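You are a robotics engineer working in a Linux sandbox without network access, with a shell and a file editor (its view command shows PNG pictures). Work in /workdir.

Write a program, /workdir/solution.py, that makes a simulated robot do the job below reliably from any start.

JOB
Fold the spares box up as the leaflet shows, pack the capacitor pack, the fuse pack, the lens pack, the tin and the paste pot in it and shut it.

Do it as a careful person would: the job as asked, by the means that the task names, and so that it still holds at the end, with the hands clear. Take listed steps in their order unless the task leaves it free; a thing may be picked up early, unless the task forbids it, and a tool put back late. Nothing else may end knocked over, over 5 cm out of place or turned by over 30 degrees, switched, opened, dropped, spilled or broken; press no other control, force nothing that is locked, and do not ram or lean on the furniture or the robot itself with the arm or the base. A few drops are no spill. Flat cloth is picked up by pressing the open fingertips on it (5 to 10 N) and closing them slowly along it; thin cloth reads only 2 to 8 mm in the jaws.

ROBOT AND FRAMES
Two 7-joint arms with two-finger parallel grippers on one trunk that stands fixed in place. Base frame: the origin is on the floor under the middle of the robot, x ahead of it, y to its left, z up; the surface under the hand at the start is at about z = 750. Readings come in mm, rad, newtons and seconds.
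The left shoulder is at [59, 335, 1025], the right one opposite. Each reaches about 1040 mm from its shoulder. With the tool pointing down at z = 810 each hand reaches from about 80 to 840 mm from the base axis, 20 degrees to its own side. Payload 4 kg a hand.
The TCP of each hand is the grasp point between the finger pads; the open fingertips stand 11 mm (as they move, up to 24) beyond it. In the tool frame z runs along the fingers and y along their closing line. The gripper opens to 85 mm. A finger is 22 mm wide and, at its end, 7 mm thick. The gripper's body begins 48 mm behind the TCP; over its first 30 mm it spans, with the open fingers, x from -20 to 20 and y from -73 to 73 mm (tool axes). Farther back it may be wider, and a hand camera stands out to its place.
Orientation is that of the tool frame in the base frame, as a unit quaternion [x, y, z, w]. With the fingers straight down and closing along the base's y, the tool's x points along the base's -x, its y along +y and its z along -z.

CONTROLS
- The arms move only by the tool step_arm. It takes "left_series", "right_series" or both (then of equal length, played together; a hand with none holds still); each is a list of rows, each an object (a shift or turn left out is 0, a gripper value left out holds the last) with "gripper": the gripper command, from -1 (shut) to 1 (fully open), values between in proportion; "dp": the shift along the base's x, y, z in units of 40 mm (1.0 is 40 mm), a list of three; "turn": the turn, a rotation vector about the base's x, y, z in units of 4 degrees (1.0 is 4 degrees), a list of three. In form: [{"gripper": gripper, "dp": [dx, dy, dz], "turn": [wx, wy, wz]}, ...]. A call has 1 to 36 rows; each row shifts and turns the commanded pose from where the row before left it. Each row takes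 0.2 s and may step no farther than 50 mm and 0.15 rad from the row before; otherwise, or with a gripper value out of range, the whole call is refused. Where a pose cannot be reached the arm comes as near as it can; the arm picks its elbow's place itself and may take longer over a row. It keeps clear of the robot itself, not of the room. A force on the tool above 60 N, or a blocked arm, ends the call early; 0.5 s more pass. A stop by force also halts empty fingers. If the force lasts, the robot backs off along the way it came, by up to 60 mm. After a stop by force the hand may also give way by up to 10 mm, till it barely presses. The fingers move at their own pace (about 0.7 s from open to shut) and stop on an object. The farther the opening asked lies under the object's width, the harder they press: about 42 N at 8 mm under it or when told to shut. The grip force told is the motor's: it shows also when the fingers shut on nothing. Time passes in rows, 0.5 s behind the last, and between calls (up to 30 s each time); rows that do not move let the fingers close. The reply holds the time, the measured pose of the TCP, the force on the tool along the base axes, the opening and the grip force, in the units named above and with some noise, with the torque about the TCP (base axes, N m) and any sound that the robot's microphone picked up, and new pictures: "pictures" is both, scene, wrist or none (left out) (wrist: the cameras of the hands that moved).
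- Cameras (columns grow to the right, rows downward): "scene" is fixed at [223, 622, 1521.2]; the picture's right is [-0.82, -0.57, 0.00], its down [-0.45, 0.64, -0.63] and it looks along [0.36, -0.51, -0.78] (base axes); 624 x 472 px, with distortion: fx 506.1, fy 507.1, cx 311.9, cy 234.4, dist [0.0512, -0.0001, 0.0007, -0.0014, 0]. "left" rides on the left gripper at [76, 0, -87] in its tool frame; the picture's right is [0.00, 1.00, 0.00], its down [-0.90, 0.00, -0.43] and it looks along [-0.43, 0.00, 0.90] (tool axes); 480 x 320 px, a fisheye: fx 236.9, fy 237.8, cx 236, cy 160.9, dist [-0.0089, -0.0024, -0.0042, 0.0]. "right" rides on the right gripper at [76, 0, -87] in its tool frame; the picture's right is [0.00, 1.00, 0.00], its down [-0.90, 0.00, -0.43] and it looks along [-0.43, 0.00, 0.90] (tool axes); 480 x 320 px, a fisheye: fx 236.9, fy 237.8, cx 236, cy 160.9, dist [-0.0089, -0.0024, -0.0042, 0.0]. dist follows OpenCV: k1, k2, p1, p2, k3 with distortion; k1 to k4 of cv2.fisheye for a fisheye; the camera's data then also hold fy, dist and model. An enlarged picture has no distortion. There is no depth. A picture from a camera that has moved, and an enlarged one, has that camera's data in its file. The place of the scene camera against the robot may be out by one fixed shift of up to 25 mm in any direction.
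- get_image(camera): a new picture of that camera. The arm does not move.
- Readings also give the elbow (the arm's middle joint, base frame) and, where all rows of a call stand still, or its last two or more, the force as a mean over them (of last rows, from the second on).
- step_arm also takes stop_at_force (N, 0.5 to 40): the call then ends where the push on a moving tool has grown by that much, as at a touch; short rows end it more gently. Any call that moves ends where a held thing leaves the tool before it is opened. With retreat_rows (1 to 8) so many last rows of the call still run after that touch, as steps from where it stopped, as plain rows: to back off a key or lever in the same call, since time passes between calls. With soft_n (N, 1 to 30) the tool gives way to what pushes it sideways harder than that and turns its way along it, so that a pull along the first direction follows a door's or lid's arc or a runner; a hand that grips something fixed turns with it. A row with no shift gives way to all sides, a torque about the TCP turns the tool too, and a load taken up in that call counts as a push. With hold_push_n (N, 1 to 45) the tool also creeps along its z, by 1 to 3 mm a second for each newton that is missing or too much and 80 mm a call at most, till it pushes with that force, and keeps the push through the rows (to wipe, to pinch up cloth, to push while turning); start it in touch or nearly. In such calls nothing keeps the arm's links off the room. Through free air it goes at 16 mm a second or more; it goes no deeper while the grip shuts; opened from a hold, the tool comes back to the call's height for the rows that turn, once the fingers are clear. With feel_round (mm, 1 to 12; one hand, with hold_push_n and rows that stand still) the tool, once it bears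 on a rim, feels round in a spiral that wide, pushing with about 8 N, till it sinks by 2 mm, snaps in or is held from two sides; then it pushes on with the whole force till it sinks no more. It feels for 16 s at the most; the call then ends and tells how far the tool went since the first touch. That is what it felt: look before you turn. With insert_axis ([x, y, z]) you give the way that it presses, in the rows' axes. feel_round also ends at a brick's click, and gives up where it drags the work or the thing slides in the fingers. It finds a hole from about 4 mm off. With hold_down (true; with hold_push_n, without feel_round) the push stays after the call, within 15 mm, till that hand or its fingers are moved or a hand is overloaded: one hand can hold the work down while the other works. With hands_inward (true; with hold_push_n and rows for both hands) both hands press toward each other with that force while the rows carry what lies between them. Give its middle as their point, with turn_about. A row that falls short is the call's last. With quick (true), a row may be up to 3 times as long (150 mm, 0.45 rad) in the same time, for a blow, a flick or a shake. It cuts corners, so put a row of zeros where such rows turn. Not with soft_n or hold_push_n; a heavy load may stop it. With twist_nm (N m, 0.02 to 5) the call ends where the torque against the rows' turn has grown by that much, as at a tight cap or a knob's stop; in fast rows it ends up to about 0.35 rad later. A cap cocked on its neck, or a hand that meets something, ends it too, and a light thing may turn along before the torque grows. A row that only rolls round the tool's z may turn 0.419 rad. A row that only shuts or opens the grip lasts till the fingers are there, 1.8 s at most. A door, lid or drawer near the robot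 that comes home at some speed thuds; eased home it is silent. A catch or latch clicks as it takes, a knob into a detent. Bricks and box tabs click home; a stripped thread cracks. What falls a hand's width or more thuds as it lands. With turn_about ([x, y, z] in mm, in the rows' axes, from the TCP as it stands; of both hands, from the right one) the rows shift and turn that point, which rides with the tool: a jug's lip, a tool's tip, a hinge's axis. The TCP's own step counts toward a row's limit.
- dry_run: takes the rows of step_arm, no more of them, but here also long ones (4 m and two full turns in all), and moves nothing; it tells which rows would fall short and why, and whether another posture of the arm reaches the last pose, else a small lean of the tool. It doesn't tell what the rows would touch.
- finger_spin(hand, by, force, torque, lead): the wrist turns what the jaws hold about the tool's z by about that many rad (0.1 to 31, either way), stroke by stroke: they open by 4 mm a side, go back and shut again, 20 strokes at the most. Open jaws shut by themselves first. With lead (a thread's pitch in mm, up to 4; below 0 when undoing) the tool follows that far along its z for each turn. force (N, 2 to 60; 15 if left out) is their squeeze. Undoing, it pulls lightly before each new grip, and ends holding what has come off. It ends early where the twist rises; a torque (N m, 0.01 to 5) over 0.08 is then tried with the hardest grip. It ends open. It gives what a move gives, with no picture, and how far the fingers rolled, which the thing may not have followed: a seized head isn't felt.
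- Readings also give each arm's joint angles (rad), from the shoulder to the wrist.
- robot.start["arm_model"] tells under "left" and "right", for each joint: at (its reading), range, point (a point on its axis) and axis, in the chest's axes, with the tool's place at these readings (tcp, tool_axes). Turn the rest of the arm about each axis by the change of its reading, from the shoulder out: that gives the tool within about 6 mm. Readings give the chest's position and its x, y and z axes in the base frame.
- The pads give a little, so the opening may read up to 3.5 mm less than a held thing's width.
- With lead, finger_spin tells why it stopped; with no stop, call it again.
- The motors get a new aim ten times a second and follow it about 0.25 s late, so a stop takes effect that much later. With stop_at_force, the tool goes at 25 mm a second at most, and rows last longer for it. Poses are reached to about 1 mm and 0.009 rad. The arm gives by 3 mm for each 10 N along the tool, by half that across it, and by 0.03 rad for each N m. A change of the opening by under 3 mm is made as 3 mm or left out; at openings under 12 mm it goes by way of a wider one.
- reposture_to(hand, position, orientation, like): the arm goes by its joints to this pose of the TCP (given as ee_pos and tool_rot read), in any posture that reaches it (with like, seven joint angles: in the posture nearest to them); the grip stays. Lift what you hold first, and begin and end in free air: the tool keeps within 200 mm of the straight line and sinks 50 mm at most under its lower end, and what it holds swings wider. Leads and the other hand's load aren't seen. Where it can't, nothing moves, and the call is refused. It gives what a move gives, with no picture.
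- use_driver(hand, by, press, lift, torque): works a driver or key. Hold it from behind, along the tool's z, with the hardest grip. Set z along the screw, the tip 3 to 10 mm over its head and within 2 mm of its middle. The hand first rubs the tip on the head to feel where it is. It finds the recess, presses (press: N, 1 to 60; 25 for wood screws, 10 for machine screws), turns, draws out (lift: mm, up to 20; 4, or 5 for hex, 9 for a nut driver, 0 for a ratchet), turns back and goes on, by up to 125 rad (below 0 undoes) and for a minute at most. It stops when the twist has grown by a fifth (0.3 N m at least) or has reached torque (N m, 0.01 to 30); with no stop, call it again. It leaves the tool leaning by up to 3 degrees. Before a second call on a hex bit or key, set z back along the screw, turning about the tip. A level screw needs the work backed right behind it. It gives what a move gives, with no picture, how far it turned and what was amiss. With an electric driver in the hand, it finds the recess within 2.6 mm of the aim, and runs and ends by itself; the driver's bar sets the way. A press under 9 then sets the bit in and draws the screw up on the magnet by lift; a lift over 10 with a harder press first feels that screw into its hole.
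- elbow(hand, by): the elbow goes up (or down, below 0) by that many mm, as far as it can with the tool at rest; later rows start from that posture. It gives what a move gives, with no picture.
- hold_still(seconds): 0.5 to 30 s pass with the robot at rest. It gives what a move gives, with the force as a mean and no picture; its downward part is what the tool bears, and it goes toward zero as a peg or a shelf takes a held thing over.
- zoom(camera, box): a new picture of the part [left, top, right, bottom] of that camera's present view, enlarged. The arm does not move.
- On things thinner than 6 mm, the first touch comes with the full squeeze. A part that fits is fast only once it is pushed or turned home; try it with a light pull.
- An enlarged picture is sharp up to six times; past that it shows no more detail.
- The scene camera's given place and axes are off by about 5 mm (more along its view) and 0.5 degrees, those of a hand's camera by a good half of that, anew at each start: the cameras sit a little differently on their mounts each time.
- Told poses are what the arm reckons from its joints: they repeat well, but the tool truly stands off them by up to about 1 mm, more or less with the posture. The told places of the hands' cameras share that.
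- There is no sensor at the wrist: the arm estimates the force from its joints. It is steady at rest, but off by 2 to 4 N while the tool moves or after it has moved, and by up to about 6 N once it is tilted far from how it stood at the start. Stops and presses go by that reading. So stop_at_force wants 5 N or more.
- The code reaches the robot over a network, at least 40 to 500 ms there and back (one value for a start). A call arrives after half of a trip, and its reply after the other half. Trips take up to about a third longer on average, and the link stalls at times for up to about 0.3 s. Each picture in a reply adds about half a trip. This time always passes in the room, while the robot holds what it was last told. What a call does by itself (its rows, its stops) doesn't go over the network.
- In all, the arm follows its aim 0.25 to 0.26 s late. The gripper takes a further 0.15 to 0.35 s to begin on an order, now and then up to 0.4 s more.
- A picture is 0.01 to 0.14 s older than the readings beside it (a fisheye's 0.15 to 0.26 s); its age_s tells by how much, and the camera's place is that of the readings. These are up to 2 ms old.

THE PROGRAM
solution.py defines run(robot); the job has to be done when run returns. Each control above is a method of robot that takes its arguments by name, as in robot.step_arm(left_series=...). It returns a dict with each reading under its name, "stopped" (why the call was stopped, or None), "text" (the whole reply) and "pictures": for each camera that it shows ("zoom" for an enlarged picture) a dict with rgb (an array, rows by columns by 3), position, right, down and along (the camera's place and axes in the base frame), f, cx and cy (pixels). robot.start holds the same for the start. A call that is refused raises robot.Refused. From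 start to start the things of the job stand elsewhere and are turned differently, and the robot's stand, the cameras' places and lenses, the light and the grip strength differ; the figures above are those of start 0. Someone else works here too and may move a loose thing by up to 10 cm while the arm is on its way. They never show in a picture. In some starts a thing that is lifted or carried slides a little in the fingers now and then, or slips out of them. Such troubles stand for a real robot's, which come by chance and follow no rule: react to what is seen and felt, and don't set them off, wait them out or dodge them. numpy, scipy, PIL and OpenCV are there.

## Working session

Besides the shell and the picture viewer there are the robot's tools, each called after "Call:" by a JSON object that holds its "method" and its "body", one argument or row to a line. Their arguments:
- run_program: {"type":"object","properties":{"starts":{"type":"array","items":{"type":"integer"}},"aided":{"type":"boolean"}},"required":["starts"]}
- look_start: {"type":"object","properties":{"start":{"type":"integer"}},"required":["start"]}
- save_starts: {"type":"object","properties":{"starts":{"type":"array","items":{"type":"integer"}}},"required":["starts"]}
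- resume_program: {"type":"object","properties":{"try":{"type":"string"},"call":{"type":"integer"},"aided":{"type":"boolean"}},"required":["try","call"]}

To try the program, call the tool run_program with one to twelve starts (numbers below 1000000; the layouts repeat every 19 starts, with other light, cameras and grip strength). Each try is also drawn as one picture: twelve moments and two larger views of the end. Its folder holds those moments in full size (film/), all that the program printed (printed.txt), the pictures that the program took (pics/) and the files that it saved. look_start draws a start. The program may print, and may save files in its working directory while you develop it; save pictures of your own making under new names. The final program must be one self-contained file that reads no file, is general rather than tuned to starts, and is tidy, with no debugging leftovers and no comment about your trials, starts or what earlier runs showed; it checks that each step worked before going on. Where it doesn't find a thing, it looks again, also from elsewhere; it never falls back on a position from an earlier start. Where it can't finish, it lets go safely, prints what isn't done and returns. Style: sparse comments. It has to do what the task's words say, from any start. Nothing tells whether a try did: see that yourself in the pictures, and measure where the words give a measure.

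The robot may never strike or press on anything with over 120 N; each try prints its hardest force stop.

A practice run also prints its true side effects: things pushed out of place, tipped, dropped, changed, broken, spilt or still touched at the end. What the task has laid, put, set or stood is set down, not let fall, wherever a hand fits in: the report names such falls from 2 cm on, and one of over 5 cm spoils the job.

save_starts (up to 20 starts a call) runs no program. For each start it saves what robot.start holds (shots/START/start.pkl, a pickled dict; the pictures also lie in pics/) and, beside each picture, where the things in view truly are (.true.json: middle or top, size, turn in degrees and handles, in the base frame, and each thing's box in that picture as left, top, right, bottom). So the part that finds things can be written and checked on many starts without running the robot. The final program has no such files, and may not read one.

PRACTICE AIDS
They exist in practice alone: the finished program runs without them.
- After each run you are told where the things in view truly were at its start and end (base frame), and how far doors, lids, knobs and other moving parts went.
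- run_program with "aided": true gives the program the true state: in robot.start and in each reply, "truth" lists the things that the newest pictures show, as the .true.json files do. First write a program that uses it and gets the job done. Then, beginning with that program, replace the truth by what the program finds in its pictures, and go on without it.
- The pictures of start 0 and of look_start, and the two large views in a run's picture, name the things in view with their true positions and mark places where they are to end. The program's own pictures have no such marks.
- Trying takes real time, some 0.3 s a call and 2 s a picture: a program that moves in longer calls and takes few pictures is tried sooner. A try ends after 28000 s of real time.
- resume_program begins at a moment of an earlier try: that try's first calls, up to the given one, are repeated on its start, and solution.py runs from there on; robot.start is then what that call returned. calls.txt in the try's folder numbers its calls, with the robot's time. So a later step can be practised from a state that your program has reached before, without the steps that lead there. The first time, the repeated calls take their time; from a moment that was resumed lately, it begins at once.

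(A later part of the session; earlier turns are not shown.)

```bash
cd /workdir && cat src/see.py src/plan.py
```

```text
# ---------------------------------------------------------------- the blank, in its own frame: x along the front, y toward the lid

BASE_X, BASE_Y, WALL, THICK = 101.5, 71.5, 45.0, 3.0
LID_END, TUCK = 249.5, 37.0


def strip(y0, y1, half0, half1):
    return [(-half0, y0), (half0, y0), (half1, y1), (-half1, y1)]


INNER_EDGE = [(96, -165), (74, -165), (73, -168), (40, -168), (39, -165)]
# name: parent, a point of the crease, the bearing from the crease into the panel, outline
PANELS = {
    'base': ('table', (0, 71.5), -90, strip(-BASE_Y, BASE_Y, BASE_X, BASE_X)),
    'front wall': ('base', (0, -71.5), -90, strip(-71.5, -116.5, 102.5, 102.5)),
    'wall top': ('front wall', (0, -116.5), -90, strip(-116.5, -123.3, 98, 98)),
    'inner wall': ('wall top', (0, -123.3), -90, [(98.5, -123.3), *INNER_EDGE, *[(-x, y) for x, y in INNER_EDGE[::-1]], (-98.5, -123.3)]),
    'back wall': ('base', (0, 71.5), 90, strip(71.5, 116.5, 101.5, 101.5)),
    'lid': ('back wall', (0, 116.5), 90, strip(116.5, LID_END, 97, 97)),
    'flap': ('lid', (0, LID_END), 90, strip(LID_END, LID_END + TUCK, 92, 80.5)),
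}
for _side in (-1, 1):
    for _name, _parent, _crease, _out, _outline in (
            ('side', 'base', (101.5, 0), 90 - 90 * _side, [(101.5, -68.5), (146.5, -68.5), (146.5, 68.5), (101.5, 68.5)]),
            ('front ear', ('side', _side), (124, -68), -90, [(104.5, -68), (144.5, -68), (144.5, -106), (135, -126), (104.5, -126)]),
            ('back ear', ('side', _side), (124, 68), 90, [(104.5, 68), (144.5, 68), (144.5, 102), (135, 121.5), (104.5, 121.5)]),
            ('wing', 'lid', (97, 214), 90 - 90 * _side,
             [(97, 123), (105, 124), (115, 133), (125, 148), (133.5, 163), (133.5, 229), (97, 245)])):
        PANELS[_name, _side] = (_parent, (_side * _crease[0], _crease[1]), _out, [(_side * x, y) for x, y in _outline])


def along_outline(outline, step=9):
    """Points along an outline, and the direction of the outline at each."""
    corners = np.array([(*p, THICK / 2) for p in outline])
    points, directions = [], []
    for a, b in zip(corners, np.roll(corners, -1, axis=0)):
        length = np.linalg.norm(b - a)
        count = int(np.ceil(length / step))
        points += [a + (b - a) * (i + 0.5) / count for i in range(count)]
        directions += [(b - a) / length] * count
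    return np.array(points), np.array(directions)


OUTLINES = {name: along_outline(panel[3]) for name, panel in PANELS.items()}


def placements(frame, angles):
    """For each panel, the matrix and offset that take its flat points into the room."""
    placed = {'table': (frame.axes, frame.origin)}
    for name, (parent, crease, out, _) in PANELS.items():
        axes, origin = placed[parent]
        hinge = np.array([*crease, THICK / 2])
        fold = cv2.Rodrigues(heading(out - 90) * np.radians(angles.get(name, 0)))[0]
        placed[name] = (axes @ fold, origin + axes @ (hinge - fold @ hinge))
    return placed


def carry(placement, points):
    return points @ placement[0].T + placement[1]


# ---------------------------------------------------------------- pictures

MOUNT = np.array([76.3, 0, -86])
PAD_HEEL = np.array([11, 0, -36.6])
MAT, CELL = 410.0, 5.0
MAP_X, MAP_Y = np.arange(60, 1000, CELL), np.arange(-560, 720, CELL)


def sample(image, pixels):
    flat = pixels.reshape(-1, 2).astype(np.float32)
    padded = np.resize(flat, (len(flat) // 256 + 1, 256, 2))
    values = cv2.remap(image, padded, None, cv2.INTER_LINEAR)
    return values.reshape(-1, *image.shape[2:])[:len(flat)].reshape(*pixels.shape[:-1], *image.shape[2:])


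def ramp(value, zero, one):
    return np.clip((value - zero) / (one - zero), 0, 1)


def tints(rgb, blur):
    """How much redder than green, how much greener than blue, and how bright each pixel is."""
    level = np.log(cv2.GaussianBlur(rgb, (0, 0), blur) + 3)
    return level[..., 0] - level[..., 1], level[..., 1] - level[..., 2], np.exp(level[..., 1])


class Camera:
    """What has been learnt of a hand camera: its error of place and its colour cast."""

    def __init__(self, hand):
        self.hand = hand
        self.error = np.zeros(6)
        self.gain = self.heel = None

    def balance(self, pictures):
        rgb = np.vstack([p['rgb'] for p in pictures]).astype(np.float32)
        red, yellow, light = tints(rgb, 1.5)
        pale = (np.abs(red - 0.08) < 0.2) & (np.abs(yellow - 0.06) < 0.17) & (light > 0.5 * np.percentile(light, 95)) & (rgb.max(axis=2) < 250)
        white = np.median(rgb[pale], axis=0) if pale.sum() > 2000 else np.ones(3, np.float32)
        self.gain = white[1] / white

    def find_heel(self, pictures):
        """The pixel where the gap between the shut pads ends: a mark whose place on the tool is known."""
        light = np.log(np.mean([p['rgb'] for p in pictures], axis=(0, 3)) + 10).astype(np.float32)
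        pads = np.zeros((21, 33), np.float32)
        pads[:14, 3:30], pads[:14, 15:18] = 1, [0.6, 0, 0.6]
        left, top = int(pictures[0]['cx']) - 50, int(pictures[0]['cy']) + 25
        match = cv2.matchTemplate(light[top:top + 80, left:left + 100], cv2.GaussianBlur(pads, (0, 0), 0.8), cv2.TM_CCOEFF_NORMED)
        _, score, _, corner = cv2.minMaxLoc(cv2.resize(match, None, fx=8, fy=8, interpolation=cv2.INTER_CUBIC))
        self.heel = (np.array(corner) - 3.5) / 8 + [left + 16, top + 13.5] if score > 0.6 else None


class View:
    def __init__(self, picture, poses, camera):
        self.camera = camera
        hand = poses[camera.hand]
        self.position = tcp_of(hand) + rotation_of(hand).apply(MOUNT)
        self.axes = np.array([picture[key] for key in ('right', 'down', 'along')], float)
        self.focus = np.array([picture['f'], picture['fy']])
        self.centre = np.array([picture['cx'], picture['cy']])
        self.lens = [*picture['dist'][3::-1], 1]
        self.rgb = picture['rgb'].astype(np.float32) * camera.gain
        self.red, self.yellow, self.light = tints(self.rgb, 1.0)
        self.card = (ramp(self.yellow - 0.7 * self.red, 0.04, 0.11) * ramp(self.red, 0.03, 0.08) * ramp(self.red, 0.45, 0.35)
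                     * ramp(self.yellow, 0.95, 0.75) * ramp(self.light, 20, 35))
        self.clear = self.unhidden(poses)
        lit = self.light[(self.card > 0.5) & (self.clear > 0)]
        self.trust = self.clear * ramp(self.light / (np.percentile(lit, 70) if len(lit) else 1), 0.3, 0.45)
        self.heel = hand[:3] + rotation_of(hand).apply(PAD_HEEL)

    def project(self, points, error=None):
        error = self.camera.error if error is None else error
        d = ((points - self.position) @ self.axes.T - error[:3]) @ cv2.Rodrigues(np.radians(error[3:]))[0]
        off = np.hypot(d[..., 0], d[..., 1]) + 1e-9
        angle = np.arctan2(off, d[..., 2])
        angle = np.where(angle < 1.3, angle * np.polyval(self.lens, angle ** 2), angle)
        return self.centre + self.focus * d[..., :2] * (angle / off)[..., None]

    def unhidden(self, poses):
        mask = np.zeros(self.light.shape, np.uint8)
        cv2.circle(mask, tuple(int(c) for c in self.centre), int(0.97 * self.focus[0]), 1, -1)
        mask[:2], mask[-2:], mask[:, :2], mask[:, -2:] = 0, 0, 0, 0
        for hand in HANDS:
            centres, radii = balls(hand, poses[hand])
            for pixel, distance, radius in zip(self.project(centres), np.linalg.norm(centres - self.position, axis=1), radii):
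                if distance > 1.8 * radius:
                    cv2.circle(mask, (int(pixel[0]), int(pixel[1])), int(1.1 * self.focus[0] * np.arcsin(radius / distance)), 0, -1)
        return mask.astype(np.float32)

    def shadow(self, placed):
        """The pixels that the card covers when its panels lie as placed."""
        mask = np.zeros(self.light.shape, np.uint8)
        for name, (points, _) in OUTLINES.items():
            for face in (-THICK / 2, THICK / 2):
                cv2.fillPoly(mask, [(self.project(carry(placed[name], points + face * UP)) * 16).astype(np.int32)], 1, shift=4)
        return mask.astype(np.float32)

    def edges(self, placed, reach):
        """Points of the card's silhouette, each with its normal and the pixel where that edge is seen."""
        shadow, found, expected = self.shadow(placed), {}, 0
        steps = np.arange(-reach - 3, reach + 3.1, 0.5)
        for name, (points, directions) in OUTLINES.items():
            at = self.project(carry(placed[name], points))
            normal = (self.project(carry(placed[name], points + directions)) - at) @ [[0, 1], [-1, 0]]
            normal /= np.linalg.norm(normal, axis=1, keepdims=True) + 1e-9
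            normal *= np.sign(np.sum(normal * (at - at.mean(axis=0)), axis=1, keepdims=True))
            top = np.sum((self.project(carry(placed[name], points + THICK / 2 * UP)) - at) * normal, axis=1)
            points = points + np.where(top > 0, 0.5, -0.2)[:, None] * THICK * UP
            at = self.project(carry(placed[name], points))
            line = at[:, None] + steps[:, None] * normal[:, None]
            covered = sample(shadow, line)
            keep = ((covered[:, steps >= 3].max(axis=1) < 0.5) & (covered[:, np.abs(steps + 2.5) < 1].min(axis=1) > 0.5)
                    & (sample(self.clear, line).min(axis=1) > 0.99))
            if not keep.any():
                continue
            expected += keep.sum()
            card, colour = sample(self.card, line[keep]), sample(self.rgb, line[keep])
            drop = card[:, :-12] - card[:, 12:]
            slope = np.linalg.norm(colour[:, 7:-5] - colour[:, 5:-7], axis=2)
            peak = np.argmax(slope * (drop > 0.5), axis=1)
            near = np.abs(np.arange(slope.shape[1]) - peak[:, None]) <= 3
            weight = near * slope ** 2 + 1e-9
            offset = weight @ steps[6:-6] / weight.sum(axis=1)
            seen = drop[np.arange(len(peak)), peak] > 0.5
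            if seen.any():
                found[name] = (points[keep][seen], normal[keep][seen], (at[keep] + offset[:, None] * normal[keep])[seen])
        return found, expected


def mosaic(views, image_of, height, unseen):
    """A map of the table's plane at that height, as the mean over the views."""
    grid = np.stack([*np.meshgrid(MAP_X, MAP_Y, indexing='ij'), np.full((len(MAP_X), len(MAP_Y)), TABLE + height)], axis=-1)
    total, weight = 1e-3 * unseen, 1e-3
    for view in views:
        pixels = view.project(grid)
        steep = ((view.position[2] - TABLE) / np.linalg.norm(grid - view.position, axis=2)) ** 4 * sample(view.clear, pixels)
        total, weight = total + steep * sample(image_of(view).astype(np.float32), pixels), weight + steep
    return total / weight


def search(views, angles, yaws):
    """The pose, on a coarse grid, at which most of the card's panels lie on card-coloured pixels."""
    placed = placements(WORLD, angles)
    points = np.vstack([carry(placed[name], p[::3] + 0.08 * (p.mean(axis=0) - p[::3])) for name, (p, _) in OUTLINES.items()])
    heights = np.round((points[:, 2] - TABLE) / 14) * 14
    layers = {h: np.pad(cv2.blur(mosaic(views, lambda v: v.card, h, 0.6), (2, 2)), 70).astype(np.float32) for h in set(heights)}
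    best = (-1, None)
    for yaw in yaws:
        cells = np.round(turn_z(yaw).apply(points)[:, :2] / CELL).astype(int) + 70
        score = sum(layers[h][i:i + len(MAP_X), j:j + len(MAP_Y)] for h, (i, j) in zip(heights, cells)) / len(points)
        i, j = np.unravel_index(score.argmax(), score.shape)
        if score[i, j] > best[0]:
            best = (score[i, j], Frame(MAP_X[i], MAP_Y[j], yaw))
    return best[1]


def fit(views, frame, angles, cameras=(), reaches=(12, 6, 3), drift=8):
    """Fits the pose, the folded creases and the cameras' errors to the silhouettes.

    Returns the pose, the angles and the share of the silhouette that was found where it then belongs."""
    start = np.concatenate([frame.origin[:2], [frame.yaw], list(angles.values()), *[c.error for c in cameras]])
    doubt = np.concatenate([[drift, drift, drift / 3], [4] * len(angles), [3, 3, 6, 0.3, 0.3, 0.3] * len(cameras)])

    def unpack(x):
        errors = dict(zip(cameras, x[3 + len(angles):].reshape(-1, 6)))
        return Frame(*x[:3]), dict(zip(angles, x[3:])), errors

    def misses(x):
        frame, angles, errors = unpack(x)
        placed, parts = placements(frame, angles), [np.zeros(0)]
        for view, (found, _) in zip(views, edges):
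            if found:
                points = np.vstack([carry(placed[name], edge[0]) for name, edge in found.items()])
                normals, pixels = (np.vstack([edge[k] for edge in found.values()]) for k in (1, 2))
                parts.append(np.sum((view.project(points, errors.get(view.camera)) - pixels) * normals, axis=1))
        return np.concatenate(parts)

    def strains(x):
        errors = unpack(x)[2]
        heels = [(np.mean([v.project(v.heel, errors[c]) for v in views if v.camera is c], axis=0) - c.heel) / 0.2
                 for c in cameras if c.heel is not None]
        return np.concatenate([(x - start) / doubt, *heels])

    def linearised(function, x):
        value = function(x)
        return value, np.array([(function(x + step) - value) / 0.05 for step in 0.05 * np.eye(len(x))])

    x = start.copy()
    for reach in reaches:
        edges = [view.edges(placements(*unpack(x)[:2]), reach) for view in views]
        for _ in range(3):
            (miss, slopes), (strain, springs) = linearised(misses, x), linearised(strains, x)
            weighted = slopes / (1 + (miss / (0.3 * reach)) ** 2)
            x = x - np.linalg.solve(weighted @ slopes.T + springs @ springs.T, weighted @ miss + springs @ strain)
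        for camera, error in unpack(x)[2].items():
            camera.error = error
    return *unpack(x)[:2], np.sum(np.abs(misses(x)) < 2) / max(40, sum(count for _, count in edges))


def likeliest(views, frame, angles, choices):
    """The angles, as expected or changed by one of the choices, at which the card best covers what is card-coloured."""
    def cover(choice):
        placed = placements(frame, {**angles, **choice})
        surprise = sum(abs(angle - angles.get(name, 0)) for name, angle in choice.items())
        return sum(np.sum((v.card - 0.5) * v.trust * v.shadow(placed)) for v in views) - 2 * surprise

    return {**angles, **max([{}, *choices], key=cover)}


def interpret(views, frame, angles, doubts, **options):
    """As fit; each doubt is a list of ways that some of the creases may stand, and only these get new angles."""
    if doubts:
        frame = fit(views, frame, angles, **options)[0]
    for choices in doubts:
        angles = likeliest(views, frame, angles, choices)
    frame, fitted, share = fit(views, frame, angles, **options)
    return frame, {**angles, **{name: fitted.get(name, 0) for choices in doubts for name in choices[0]}}, share


def sweep(name, low, high):
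    return [{name: angle} for angle in range(low, high + 1, 7)]


def on_table(view):
    pale = (np.abs(view.red) < 0.12) & (np.abs(view.yellow) < 0.16) & (view.clear > 0)
    return pale & (view.light > 0.5 * np.percentile(view.light[pale], 80)) if pale.any() else pale


def on_mat(view):
    return (np.abs(view.red - 0.22) < 0.11) & (np.abs(view.yellow - 0.14) < 0.13) & (view.card < 0.3) & (view.light > 25)


def cells_of(points):
    return (np.clip(np.round((points[..., 0] - MAP_X[0]) / CELL), 0, len(MAP_X) - 1).astype(int),
            np.clip(np.round((points[..., 1] - MAP_Y[0]) / CELL), 0, len(MAP_Y) - 1).astype(int))


class Room:
    """Maps of the distance to the nearest thing on the table (gap), and to that or to the table's near edge (free).

    The leaflet stands behind the mat and is as pale as the table, so nothing beyond the mat's far edge counts as free."""

    def __init__(self, views, frame, angles):
        def distance(blocked):
            return CELL * (cv2.distanceTransform(1 - blocked, cv2.DIST_L2, 5) - cv2.distanceTransform(blocked, cv2.DIST_L2, 5))

        mat = mosaic(views, on_mat, 0, 0)
        blank = mosaic(views, lambda v: cv2.dilate(v.shadow(placements(frame, angles)), np.ones((9, 9))), 0, 0)
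        blocked = cv2.medianBlur(np.uint8((mat + mosaic(views, on_table, 0, 0) < 0.5) & (blank < 0.5)), 3)
        blocked = cv2.morphologyEx(blocked, cv2.MORPH_OPEN, np.ones((2, 2)))
        rows = np.flatnonzero(cv2.morphologyEx(np.uint8(mat > 0.7), cv2.MORPH_OPEN, np.ones((4, 4))).sum(axis=1) > 5)
        self.far = MAP_X[rows[-1]] if len(rows) else MAP_X[-1]
        blocked[MAP_X > self.far + 30] = 1
        self.free = distance(blocked)
        blocked[MAP_X < self.far - MAT] = 0
        self.gap = distance(blocked)


# ---------------------------------------------------------------- where to work

RIM = np.vstack([points[::2] for name, (points, _) in OUTLINES.items() if name != 'base']) * [1, 1, 0]
MIDDLE = np.array([0.0, 60.0, 0.0])
FINGER_SPOTS = np.array([(-172, 0, 0), (172, 0, 0), (-160, 214, 0), (160, 214, 0), (0, 315, 0), (0, -180, 0), (-125, -154, 0)], float)
WRIST_SPOTS = {LEFT: [(-150, 214), (150, 214), (0, 370), (-140, 100), (140, 100), (-165, 0)],
               RIGHT: [(-140, -100), (140, -100), (0, -190), (60, 30), (-60, 30)]}


def distance_between(a, b):
    return np.abs(a.world(RIM) - b.world(RIM)).max()


def site_merit(room, origins, yaw):
    """The margin, in mm, of reach and of free table that the folding has at each origin."""
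    def place(spots):
        return origins[..., None, :2] + np.asarray(spots)[:, :2] @ turn_z(yaw).as_matrix()[:2, :2].T

    free = np.minimum(2 * room.free[cells_of(place(FINGER_SPOTS))].min(axis=-1) + 15, 1.5 * room.gap[cells_of(place(RIM))].min(axis=-1))
    reach = np.inf
    for hand in HANDS:
        spots = place(WRIST_SPOTS[hand])
        span = np.linalg.norm(spots - SHOULDER[hand][:2], axis=-1)
        reach = np.minimum(reach, np.min([680 - span, span - 255, np.linalg.norm(spots, axis=-1) - 280], axis=(0, -1)))
    far_side = np.max([680 - np.linalg.norm(place([(165, 0)])[..., 0, :] - SHOULDER[h][:2], axis=-1) for h in HANDS], axis=0)
    return np.min([reach, far_side, free], axis=0)


def best_site(room):
    origins = np.stack(np.meshgrid(np.arange(380, 640, 5.0), np.arange(-40, 340, 5.0)), axis=-1).reshape(-1, 2)
    merits = {yaw: site_merit(room, origins, yaw) for yaw in range(-40, 1, 5)}
    yaw = max(merits, key=lambda yaw: merits[yaw].max())
    return Frame(*origins[merits[yaw].argmax()], yaw)


def slide_way(room, start, end):
    """Frames that take the blank from start to end, turning it where it has most room."""
    def about(middle, yaw):
        return Frame(*(middle - turn_z(yaw).apply(MIDDLE))[:2], yaw)

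    a, b, turn = start.world(MIDDLE), end.world(MIDDLE), wrap(end.yaw - start.yaw)
    best = (np.inf, None)
    for dx, dy, (early, late) in itertools.product(range(-90, 91, 15), range(-90, 121, 15), ((0, 0), (0.2, 0), (0, 0.2), (0.2, 0.2))):
        via = (a + b) / 2 + [dx, dy, 0]
        stations = [(a, 0), (via, early * turn), (via, (1 - late) * turn), (b, turn)]
        way = [about(p + t * (q - p), start.yaw + u + t * (v - u))
               for (p, u), (q, v), count in zip(stations, stations[1:], (4, 12, 4)) for t in np.arange(1, count + 1) / count]
        squeeze = sum(np.sum(np.maximum(0, 18 - room.gap[cells_of(f.world(RIM))]) ** 2) for f in way) / 30
        cost = squeeze + 0.2 * (np.linalg.norm(via - a) + np.linalg.norm(b - via))
        if cost < best[0]:
            best = (cost, way)
    return best[1]
```

```bash
cd /workdir && cat src/fold.py src/dev.py; cat tmp/it.py tmp/lv.py tmp/iv.py mk.sh
```

```text
# ---------------------------------------------------------------- working on the box, with poses in its frame

SURVEY = {LEFT: pose((500, 260, TABLE + 280), -10), RIGHT: pose((500, -40, TABLE + 280), 34)}
HOVER = 75


class Bench:
    """The two hands, and what is known of the box and the table."""

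    def __init__(self, robot):
        self.arms = Arms(robot)
        self.cameras = {h: Camera(h) for h in HANDS}
        self.frame, self.angles, self.doubts = WORLD, {}, []
        self.room = self.holder = self.held_at = None

    def go(self, hand, *way, **options):
        return self.arms.go(hand, *map(self.frame.place, way), **options)

    def travel(self, targets, height=HOVER):
        self.arms.travel({h: self.frame.place(s) for h, s in targets.items()}, height)

    def tip(self, hand):
        return self.frame.local(self.arms.measured(hand)[:3])

    def force(self, hand):
        return self.arms.force(hand) @ self.frame.axes

    def shift(self, hand, step, **options):
        return self.arms.go(hand, moved(self.arms.goal[hand], self.frame.axes @ step), **options)

    def park(self, *hands):
        self.arms.travel({h: PARKED[h] for h in hands}, 150)

    def comfort(self, hand, s):
        """The margin, in mm, that a pose in the room has to the arm's limits and to the leaflet leaning behind the mat."""
        centres, radii = balls(hand, s)
        return min(ease(hand, s), np.min(self.room.far + 50 + 0.25 * (centres[:, 2] - TABLE) - centres[:, 0] - radii))

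    def look(self, *hands):
        return [View(*self.arms.look(h), self.cameras[h]) for h in hands]

    def survey(self, ahead=0):
        """Pictures all round from high above the table."""
        self.arms.travel({h: moved(self.arms.goal[h], opening=0) for h in HANDS}, 150)
        turns = {h: 1 if self.arms.goal[h][3] > SURVEY[h][3] else -1 for h in HANDS}
        shots = {h: [] for h in HANDS}
        for camera in (120, 0, -120):
            self.arms.travel({h: SURVEY[h] + [ahead, 0, 0, turns[h] * camera, 0, 0, 0] for h in HANDS}, 150)
            for h in HANDS:
                shots[h].append(self.arms.look(h))
        for h, camera in self.cameras.items():
            if camera.gain is None:
                camera.balance([picture for picture, _ in shots[h]])
                camera.find_heel([picture for picture, _ in shots[h]])
        return [View(*shot, self.cameras[h]) for h in HANDS for shot in shots[h]]

    def find_box(self):
        for ahead in (0, -90, 70):
            views = self.survey(ahead)
            yaws = self.frame.yaw + np.arange(-60, 61, 4) if self.room and not ahead else range(-180, 180, 4)
            cameras = [] if self.room else list(self.cameras.values())
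            frame, angles, share = interpret(views, search(views, self.angles, yaws), self.angles, self.doubts, cameras=cameras)
            if share > 0.65:
                self.frame, self.angles, self.doubts = frame, angles, []
                self.room = self.room or Room(views, frame, angles)
                return
        raise Trouble('the box is not to be seen')

    def locate(self, *hands):
        """Looks at the box from where the hands are, and settles the doubts about its creases."""
        views = self.look(*hands)
        for hand in set(hands) - {self.holder}:
            self.arms.true_up(hand)
        best = interpret(views, self.frame, self.angles, self.doubts, drift=3 if self.holder else 8)
        if best[2] < 0.7:
            wide = interpret(views, self.frame, self.angles, self.doubts, reaches=(28, 18, 10, 6, 3), drift=15)
            best = wide if wide[2] > best[2] + 0.15 else best
        if best[2] < 0.45:
            raise Trouble('the box is not where it was')
        self.frame, self.angles, self.doubts = *best[:2], []

    def approach(self, targets, height=HOVER):
        """Brings the hands over those poses and makes sure that the box is still under them."""
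        before = self.frame
        self.travel({h: at_height(s, max(s[2], height)) for h, s in targets.items()}, height)
        self.locate(*targets)
        if distance_between(self.frame, before) > 30:
            raise Trouble('the box has been moved')

    def press(self, hand, target, newtons):
        """Presses straight down at the target and stays there."""
        self.go(hand, moved(target, 10 * UP))
        free = self.arms.force(hand)
        self.holder, self.held_at = hand, target
        self.go(hand, moved(target, 3 * UP), moved(target, -2 * UP), moved(target, -0.3 * newtons * UP), speed=6)
        for _ in range(3):
            excess = self.arms.force(hand) - free - newtons * UP
            if np.abs(excess).max() < 4:
                break
            self.arms.go(hand, moved(self.arms.goal[hand], excess * [0.5, 0.5, 0.42]), speed=5)

    def hold(self, hand, target, work, newtons=35):
        """One hand holds the box down, with the other over its work."""
        if self.holder == hand and self.held_at is target:
            self.approach({OTHER[hand]: work})
        else:
            self.release()
            self.approach({hand: target, OTHER[hand]: work})
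            self.press(hand, target, newtons)

    def release(self):
        if self.holder:
            self.shift(self.holder, 30 * UP, speed=15)
            self.holder = None

    def let_go(self):
        """Opens what pinches the card and takes the hands away, the one that holds the box last."""
        for hand in sorted(HANDS, key=lambda h: h == self.holder):
            with suppress(Trouble):
                if self.arms.goal[hand][6] < 1.8 < self.arms.opening(hand) < 22:
                    self.arms.grip(hand, self.arms.opening(hand) + 20)
                self.arms.go(hand, at_height(self.arms.goal[hand], max(self.arms.goal[hand][2], TABLE + 130)), speed=20)
        self.holder = None
        with suppress(Trouble):
            self.park(*HANDS)

    def lean_on_edge(self, hand, point, out, camera, newtons):
        """Sets the shut fingers on the table beside an edge of the flat card and leans them on it.

        Returns their pose at the edge, and how far beyond it they are sent to press with that force."""
        def beside(gap, z):
            return pose(np.array([*point, z]) + heading(out) * (FINGER + gap), camera)

        self.go(hand, beside(6, 12))
        free = self.force(hand)
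        self.go(hand, beside(6, 4), beside(6, -2.5), speed=5)
        low = max(self.tip(hand)[2], -1.5) - 2.5
        if low > -0.8:
            raise Trouble('a finger came down on something')
        edge, depth = 0, 10
        self.go(hand, beside(4, low + 1))
        for _ in range(2):
            sent = edge - depth
            self.go(hand, beside(sent, low), speed=3.5)
            edge = (self.tip(hand)[:2] - point) @ heading(out)[:2] - FINGER
            depth = newtons * np.clip((edge - sent) / max(1, (self.force(hand) - free) @ heading(out)), 0.48, 0.95)
        return beside(edge, low), depth

    def break_crease(self, hand, flap):
        """Presses on a flat panel's edge and draws it up by friction, after which the edge stays a little raised."""
        start, depth = self.lean_on_edge(hand, flap.at(flap.length - FINGER, 0)[:2], bearing(flap.out), flap.camera, 19)
        free = flap.finger(start)[0] - flap.length
        way = [flap.at(free + (flap.length - depth) * cos(a) - THICK * sin(a), start[2] + (flap.length - 3) * sin(a))
               for a in np.linspace(0, 38, 11)]
        self.go(hand, *way, speed=4)
        z = way[-1][2]
        self.go(hand, flap.at(flap.length + 4, z), flap.at(flap.length + 7, z - 6), flap.at(flap.length + 6, 2), speed=12)

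    def ease_off(self, hand, flap, angle):
        back = [flap.pushing(a, 0) for a in np.linspace(angle, 0.47 * angle, 5)]
        self.go(hand, *back, moved(back[-1], 5 * flap.out + 25 * UP), moved(back[-1], 5 * flap.out + 65 * UP), speed=20)

    def pry(self, hand, point, top, newtons):
        """Presses on the side edge of a long flat panel and swings it up by friction; returns the fingers' pose at an angle."""
        start, depth = self.lean_on_edge(hand, point, 180, 0, newtons)
        end = np.sign(point[1])
        radius = abs(point[1]) - BASE_Y - THICK

        def swung(a):
            return moved(start, (depth, end * radius * (cos(a) - 1), radius * sin(a)))

        self.go(hand, *map(swung, range(0, 31, 5)), speed=0.05 * radius)
        self.go(hand, *map(swung, np.linspace(38, top, 7)), speed=0.12 * radius)
        return swung


class Flap:
    """A flat panel, worked with the narrow side of the shut fingers; u runs outward from its crease."""

    def __init__(self, crease, out, length, camera):
        self.crease, self.out, self.length, self.camera = np.array([*crease, 0.0]), heading(out), length, camera

    def at(self, u, z):
        return pose(self.crease + self.out * (u + FINGER) + z * UP, self.camera)

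    def finger(self, tip):
        return (tip[:3] - self.crease) @ self.out - FINGER, tip[2]

    def pushing(self, angle, newtons):
        """Where the fingers are sent to hold the panel at that angle."""
        radius = self.length if angle <= 90 else self.length - 12
        u = radius * cos(angle) + THICK / 2 * sin(angle)
        z = THICK / 2 * (1 - cos(angle)) + radius * sin(angle)
        if angle <= 90:
            z = np.clip(z - 9, 0.5, self.length - 12)
        return self.at(u - GIVE * newtons * (1 if angle < 90 else sin(angle)), z + 0.3 * newtons * min(0, cos(angle)))


def ear_pose(side, end, angle, z=9, gap=0.0):
    """The shut fingers against the outer face of an ear; side is its sign in x, end its sign in y."""
    along = np.array([-side * sin(angle), end * cos(angle), 0])
    normal = np.array([side * cos(angle), end * sin(angle), 0])
    return pose(np.array([side * 105, end * 68, z]) + 36 * along + (THICK / 2 + np.abs(normal) @ [FINGER, 7, 0] + gap) * normal)


def across(y, z, opening=0.0):
    return pose((0, y, z), opening=opening)


def jaws(front, back, askew):
    """The open hand with its fingertips at these places (y, z), rolled about its closing line so that it leans askew of the front."""
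    gap = np.subtract(back, front)
    lean = bearing(gap)
    roll = np.clip(0.8 * sin(lean) * askew, -22, 22)
    middle = front + gap / 2 + FINGER * abs(sin(roll)) * heading(lean + 90)[:2]
    return pose_of((0, *middle), Rotation.from_euler('yx', [roll, lean], degrees=True) * DOWN, np.linalg.norm(gap))


def under_lid(angle):
    """The left hand behind the end of the lid, which stands at that angle together with the back wall."""
    radius, slant = LID_END - BASE_Y - 1, min(22, 90 - angle)
    y = BASE_Y + radius * cos(angle) + THICK / 2 * sin(angle) - 18 * sin(slant)
    z = radius * sin(angle) + THICK / 2 * (1 - cos(angle)) - 18 * cos(slant)
    return on_edge((0, y, z), 90, 90, 22, upper=True)


def on_lid(slope, along, gap=0.0):
    """The left hand on the lid, which stands at that slope over the box."""
    out = THICK / 2 + gap
    point = (0, BASE_Y - along * cos(slope) + out * sin(slope), WALL + THICK / 2 + along * sin(slope) + out * cos(slope))
    return on_edge(point, 90, 90, 28, upper=True)


def from_front(y, z, lean=8):
    return on_edge((0, y, z), 90, -90, lean, upper=True)


def on_flap(slope, angle, push=0.0):
    """The right hand on the flap, folded by that angle from the lid; it pushes toward the lid's hinge."""
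    droop = angle - slope
    y = 1 - 133 * cos(slope) - 19 * cos(droop) - THICK / 2 * sin(droop)
    z = 133 * sin(slope) - 19 * sin(droop) + THICK / 2 * cos(droop)
    scale = 1 - push / np.hypot(y, z)
    return from_front(BASE_Y + scale * y, WALL + THICK / 2 + scale * z)


# ======== DEV ========
import pickle, time as _time, traceback
np.set_printoptions(precision=1,suppress=True,linewidth=250)
TRUTH={}; FRESH=set(); DUMP=[]; STATE={}
LOG=open('log.txt','w'); OUT=open('out.txt','w')
def say(*a):
    t=' '.join(str(x) for x in a); OUT.write(t+'\n'); OUT.flush(); LOG.write('## '+t+'\n'); LOG.flush()
def _name(n):
    n=n.replace('spares box ','').replace('lid wing','wing').replace('lid flap','flap'); w=n.split(' ',1)
    return (w[1],-1 if w[0]=='left' else 1) if w[0] in('left','right') else n
def _sh(n): return ''.join(x[0] for x in n.split()) if isinstance(n,str) else ''.join(x[0] for x in n[0].split())+'-+'[n[1]>0]
def _note(r):
    if r.get('pictures'):
        for t in r.get('truth') or []: TRUTH[_name(t['name'])]=t; FRESH.add(_name(t['name']))
_take=Arms.take
def _take2(self,r):
    _take(self,r); _note(r); STATE['calls']=STATE.get('calls',0)+1
    extra=[l for l in r['text'].split('\n') if not re.match(r'(time|left_|right_|chest|stops so|(left|right) joints allow)',l) and 'changed by as much' not in l and 'picture' not in l.lower() and l not in('taken','') and not l.endswith('can: row 1')]
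    if extra: say('  note c%d t%.0f:'%(STATE['calls'],self.reading['time']),extra)
    J=STATE.get('job'); F=J.frame if J else WORLD
    LOG.write('c%d t%.1f '%(STATE['calls'],self.reading['time'])+' | '.join('%s w%.1f F%s j%s'%(F.local(self.measured(h)[:3]),self.opening(h),self.force(h)@F.axes,np.round(np.degrees(self.reading[h+'_joint angles'])).astype(int)) for h in HANDS)+'\n'); LOG.flush()
    return r
Arms.take=_take2
def true_frame():
    a,b=[],[]
    for n in FRESH:
        if n=='spares box': a.append((0,0)); b.append(TRUTH[n]['centre'][:2])
        elif n in PANELS and PANELS[n][0]=='base': a.append(PANELS[n][1]); b.append(TRUTH[n]['pivot'][:2])
    if 'spares box' not in FRESH: return None
    t=TRUTH['spares box']; a,b=np.array(a,float),np.array(b,float); A,B=a-a.mean(0),b-b.mean(0); yaw=t['yaw']
    if t['tilt']>3:
        c=np.array(t['centre'][:2])-turn_z(yaw).apply([0,71.5*(1-cos(t['tilt']))+0,0])[:2]
        return Frame(*c,yaw)
    if len(a)>2: yaw+=np.clip(wrap(np.degrees(np.arctan2((A[:,0]*B[:,1]-A[:,1]*B[:,0]).sum(),(A*B).sum()))-yaw),-.5,.5)
    return Frame(*(b.mean(0)-turn_z(yaw).apply([*a.mean(0),0])[:2]),yaw)
def true_angles():
    d={n:TRUTH[n]['now'] for n in TRUTH if 'now' in TRUTH[n]}
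    if 'spares box' in TRUTH and TRUTH['spares box']['tilt']>3: d['base']=TRUTH['spares box']['tilt']
    return d
_fit=fit
def fit(*a,**k):
    r=_fit(*a,**k); STATE.setdefault('shares',[]).append(r[2]); return r
_alook=Arms.look
def _alook2(self,hand):
    p,poses=_alook(self,hand)
    STATE.setdefault('shots',[]).append((hand,STATE['calls'],{k:v for k,v in p.items() if k!='rgb'},poses)); return p,poses
Arms.look=_alook2
def _wrap_look(name):
    old=getattr(Bench,name)
    def new(self,*a,**k):
        FRESH.clear(); STATE['shares']=[]; STATE['shots']=[]; prior=(self.frame,dict(self.angles)); t0=_time.process_time(); doubts=list(self.doubts)
        try: return old(self,*a,**k)
        finally:
            T=true_frame(); ta=true_angles()
            err='err %s %.1f'%(T.local(self.frame.origin)[:2],wrap(self.frame.yaw-T.yaw)) if T else ''
            mv='mv %s %.1f'%(prior[0].local(self.frame.origin)[:2],wrap(self.frame.yaw-prior[0].yaw))
            an=' '.join('%s %.0f%s'%(_sh(n),self.angles.get(n,0),'/%.0f'%ta[n] if n in ta and (n in FRESH or n=='base') else '') for n in PANELS if abs(self.angles.get(n,0)-STATE.get('shown',{}).get(n,0))>4 or (n in FRESH and n in ta and abs(ta[n]-self.angles.get(n,0))>5))
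            STATE['shown']=dict(self.angles)
            say('   #%d c%d %s q%s %s %s %s (%.1fs)'%(len(DUMP),STATE.get('calls',0),''.join(s[0][0] for s in STATE['shots'])[:3],','.join('%.2f'%q for q in STATE['shares']),mv,err,an,_time.process_time()-t0))
            fr=lambda F:F and (*F.origin[:2],F.yaw)
            DUMP.append(dict(step=STATE.get('step'),shots=STATE['shots'],prior=(fr(prior[0]),prior[1]),post=(fr(self.frame),dict(self.angles)),true=(fr(T),ta),holder=self.holder,doubts=doubts,
                truth={n:TRUTH[n] for n in FRESH},cams={h:dict(vars(c)) for h,c in self.cameras.items()}))
            pickle.dump(DUMP,open('looks.pkl','wb'))
            if self.room and not STATE.get('room'): STATE['room']=1; pickle.dump(vars(self.room),open('room.pkl','wb'))
    setattr(Bench,name,new)
for _n in ('locate','find_box'): _wrap_look(_n)
_move=Arms.move
def _move2(self,ways,*a,**k):
    n=max(len(w) for w in ways.values()); prev=dict(self.goal); worst=(1e9,); reach=(1e9,)
    for i in range(n):
        nxt={h:(unwind(h,ways[h][min(i,len(ways[h])-1)]) if h in ways else prev[h]) for h in HANDS}
        far=max(np.abs(nxt[h]-prev[h])[:6].max() for h in HANDS)
        for t in np.linspace(0,1,int(far/25)+2)[1:] if far>8 or i==n-1 else ():
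            ps={h:prev[h]+t*(nxt[h]-prev[h]) for h in HANDS}
            worst=min(worst,(clearance(ps),i)); reach=min(reach,*[(ease(h,ps[h]),h,i) for h in ways])
        if far>8: prev=nxt
    if worst[0]<STATE.get('cl',3): say('  CLEAR %.0f at %d of %d'%(*worst,n),traceback.extract_stack()[-4].name,traceback.extract_stack()[-4].lineno)
    if reach[0]<STATE.get('cl',3): say('  EASE %.0f %s at %d of %d'%(*reach,n),traceback.extract_stack()[-4].name,traceback.extract_stack()[-4].lineno)
    return _move(self,ways,*a,**k)
Arms.move=_move2
_notice=Job.notice; ITEMS=[]
def _notice2(self,views):
    before=dict(self.places); res={n:max((spot(v,n) for v in views),key=lambda f:f[0]) for n in THINGS}; _notice(self,views); out=[]
    for n,(q,f) in res.items():
        t=TRUTH.get(n) if n in FRESH else None
        if q>0.3 or t: out.append('%s %.2f %s'%(n[:3],q,('%.0f,%.0f'%tuple(f.origin[:2]-t['centre'][:2]) if t else 'at%.0f,%.0f'%tuple(self.frame.local(f.origin)[:2])) if q>0.3 else ''))
    say('   i%d c%d'%(len(ITEMS),STATE.get('calls',0)),' | '.join(out))
    ITEMS.append(dict(shots=STATE['shots'][-len(views):],truth={n:TRUTH[n] for n in FRESH},cams={h:dict(vars(c)) for h,c in self.cameras.items()})); pickle.dump(ITEMS,open('items.pkl','wb')); FRESH.clear()
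Job.notice=_notice2
_elbow=Arms.raise_elbow
def _elbow2(self,hand):
    d=lambda:np.linalg.norm(posture(hand,self.goal[hand])[1]-self.reading[hand+'_elbow']); a=d(); _elbow(self,hand)
    if a>55: LOG.write('## elbow %s %.0f->%.0f off %.1f\n'%(hand,a,d(),np.linalg.norm(tcp_of(self.goal[hand])-self.reading[hand+'_ee_pos'])))
    if a>55 and d()>45: say('  ELBOW c%d %s %.0f->%.0f'%(STATE.get('calls',0),hand,a,d()))
Arms.raise_elbow=_elbow2
_persist=Job.persist; SAVED={}
def _persist2(self,step):
    STATE['job']=self; index=STATE['index']=STATE.get('index',-1)+1
    if index<STATE.get('from',0): return
    if 'restore' in STATE:
        d=STATE.pop('restore'); self.arms.goal=d.pop('goal'); self.frame=Frame(*d.pop('frame')); self.places={n:Frame(*f) for n,f in d.pop('places').items()}
        for h,c in d.pop('cams').items(): vars(self.cameras[h]).update(c)
        self.room=Room.__new__(Room); vars(self.room).update(d.pop('room')); STATE['calls']=d.pop('calls'); vars(self).update(d)
        for H in (HOLD_FROM_BACK,HOLD_IN_MIDDLE,HOLD_FROM_FRONT,HOLD_WALL_TOP):
            if self.held_at is not None and np.allclose(H,self.held_at): self.held_at=H
    fr=lambda F:(*F.origin[:2],F.yaw)
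    SAVED[index]=dict(goal=dict(self.arms.goal),frame=fr(self.frame),places={n:fr(f) for n,f in self.places.items()},cams={h:dict(vars(c)) for h,c in self.cameras.items()},calls=STATE.get('calls',0),angles=dict(self.angles),holder=self.holder,held_at=self.held_at)
    pickle.dump(SAVED,open('saved.pkl','wb'))
    nm=step.func.__name__+str(list(step.args)) if isinstance(step,partial) else step.__name__; STATE['step']=nm
    def logged():
        say('%s s%d c%d t%.0f at %s %.0f'%(nm,index,STATE.get('calls',0),self.arms.reading['time'],self.frame.origin[:2].round(),self.frame.yaw))
        try: step()
        except Trouble as e:
            say('  TROUBLE c%d:'%STATE.get('calls',0),str(e)[:100]); raise
    return _persist(self,logged)
Job.persist=_persist2
_recover=Job.recover
def _recover2(self):
    try: _recover(self)
    except Trouble as e:
        say('  TROUBLE in recover c%d:'%STATE.get('calls',0),str(e)[:100]); raise
Job.recover=_recover2
exec(open('/workdir/tmp/lv.py').read().split("if __name__")[0])
def report(tag,v,T):
    out=[]
    for n in THINGS:
        q,f=spot(v,n); t=T[n]; e=f.origin[:2]-t['centre'][:2]
        vis=sample(v.clear,v.project(np.array([[*t['centre'][:2],775.]])))[0]>.9 and np.abs(v.position[:2]-t['centre'][:2]).max()<280
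        out.append('%s %.2f '%(n[:3],q)+(('MISS' if vis else '-') if np.abs(e).max()>12 else '%.0f,%.0f'%tuple(e)+('' if is_round(n) else '/%.0f'%(wrap(2*(f.yaw-t['yaw']))/2))))
    print(*tag,' | '.join(out))
if __name__=='__main__':
  for st in (2,9,11,12):
    d,D=load(41,st,'items'); T={}
    for L in D: T.update(L['truth'])
    for i,L in enumerate(D): report((st,i),views_of(d,L)[0],T)
    for i,v in list(enumerate(views_of(d,load(41,st)[1][0])))[1::2]: report((st,'s',i),v,T)
import os,sys,pickle,glob; os.makedirs('/workdir/tmp/m',exist_ok=True); os.chdir('/workdir')
for _f in ('core','see','plan','things'): exec(open(f'src/{_f}.py').read())
np.set_printoptions(precision=1,suppress=True,linewidth=200)
def rundir(run,start): return glob.glob('runs/%03d_start%d'%(run,start))[0]
def views_of(d,L):
    C={}
    for h,v in L['cams'].items(): C[h]=Camera(h); vars(C[h]).update(v)
    return [View({**p,'rgb':cv2.imread(pic(d,h,p))[...,::-1]},poses,C[h]) for h,c,p,poses in L['shots']]
import json,functools
@functools.cache
def _index(d,h): return [(f[:-4]+'png',json.load(open(f))) for f in sorted(glob.glob(f'{d}/pics/*_{h}.json'))]
def pic(d,h,p): return min(_index(d,h),key=lambda e:np.abs(np.subtract(e[1]['position'],p['position'])).sum()+abs(e[1].get('age_s',0)-p.get('age_s',0))*10)[0]
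def load(run,start,name='looks'):
    d=rundir(run,start); return d,pickle.load(open(f'{d}/{name}.pkl','rb'))
def overlay(v,frame,angles,reach=3,z=1.6):
    im=np.clip(v.rgb[...,::-1]*(0.6+0.4*v.clear[...,None]),0,255).astype(np.uint8); im=cv2.resize(im,None,fx=z,fy=z,interpolation=cv2.INTER_CUBIC)
    pl=placements(frame,angles); P=lambda q:(((q+.5)*z-.5)*16).astype(np.int32)
    for n,(p,_) in OUTLINES.items(): cv2.polylines(im,[P(v.project(carry(pl[n],p)))],True,(255,0,0),1,cv2.LINE_AA,4)
    for n,e in v.edges(pl,reach)[0].items():
        for q in e[2]: cv2.circle(im,tuple(int(a) for a in P(q)),24,(0,255,0),-1,cv2.LINE_AA,4)
    return im
def grid(ims,cols=2):
    while len(ims)%cols: ims.append(ims[0]*0)
    cv2.imwrite('tmp/a.png',np.vstack([np.hstack(ims[i:i+cols]) for i in range(0,len(ims),cols)]))
if __name__=='__main__':
    ims=[]
    for a in sys.argv[1:]:
        run,start,i,*k=a.split(':'); d,D=load(int(run),int(start)); L=D[int(i)]
        for v in views_of(d,L)[:2]:
            if k and k[0]=='c': ims.append(cv2.resize(np.uint8(np.dstack([v.card*255]*3)),None,fx=1.6,fy=1.6))
            elif k and k[0]=='r': ims.append(cv2.resize(np.uint8(v.rgb[...,::-1].clip(0,255)),None,fx=1.6,fy=1.6,interpolation=cv2.INTER_CUBIC))
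            else: f,an=L['true' if k and k[0]=='t' else 'post']; ims.append(overlay(v,Frame(*f),an))
    grid(ims)
exec(open('/workdir/tmp/lv.py').read().split("if __name__")[0])
ims=[]
for a in sys.argv[1:]:
    run,start,i=map(int,a.split(':')); d,D=load(run,start,'items')
    for v in views_of(d,D[i])[:2]:
        im=cv2.resize(np.uint8(v.rgb[...,::-1].clip(0,255)),None,fx=1.6,fy=1.6,interpolation=cv2.INTER_CUBIC)
        for n in THINGS:
            q,f=spot(v,n); P=v.project(f.world((0,0,3.5+THINGS[n][0][2])))*1.6
            if q>0.25: cv2.putText(im,'%s %.2f'%(n[:3],q),(int(P[0]),int(P[1])),0,0.45,(0,255,0),1); cv2.circle(im,(int(P[0]),int(P[1])),2,(0,0,255),-1)
        ims.append(im)
grid(ims)
#!/bin/bash
# mk.sh [final] [extra files]
cd /workdir; F="src/core.py src/see.py src/plan.py src/things.py src/fold.py src/job.py"
if [ "$1" = final ]; then cat $F > solution.py; else cat $F src/dev.py "$@" > solution.py; fi
python3 -m py_compile solution.py
```

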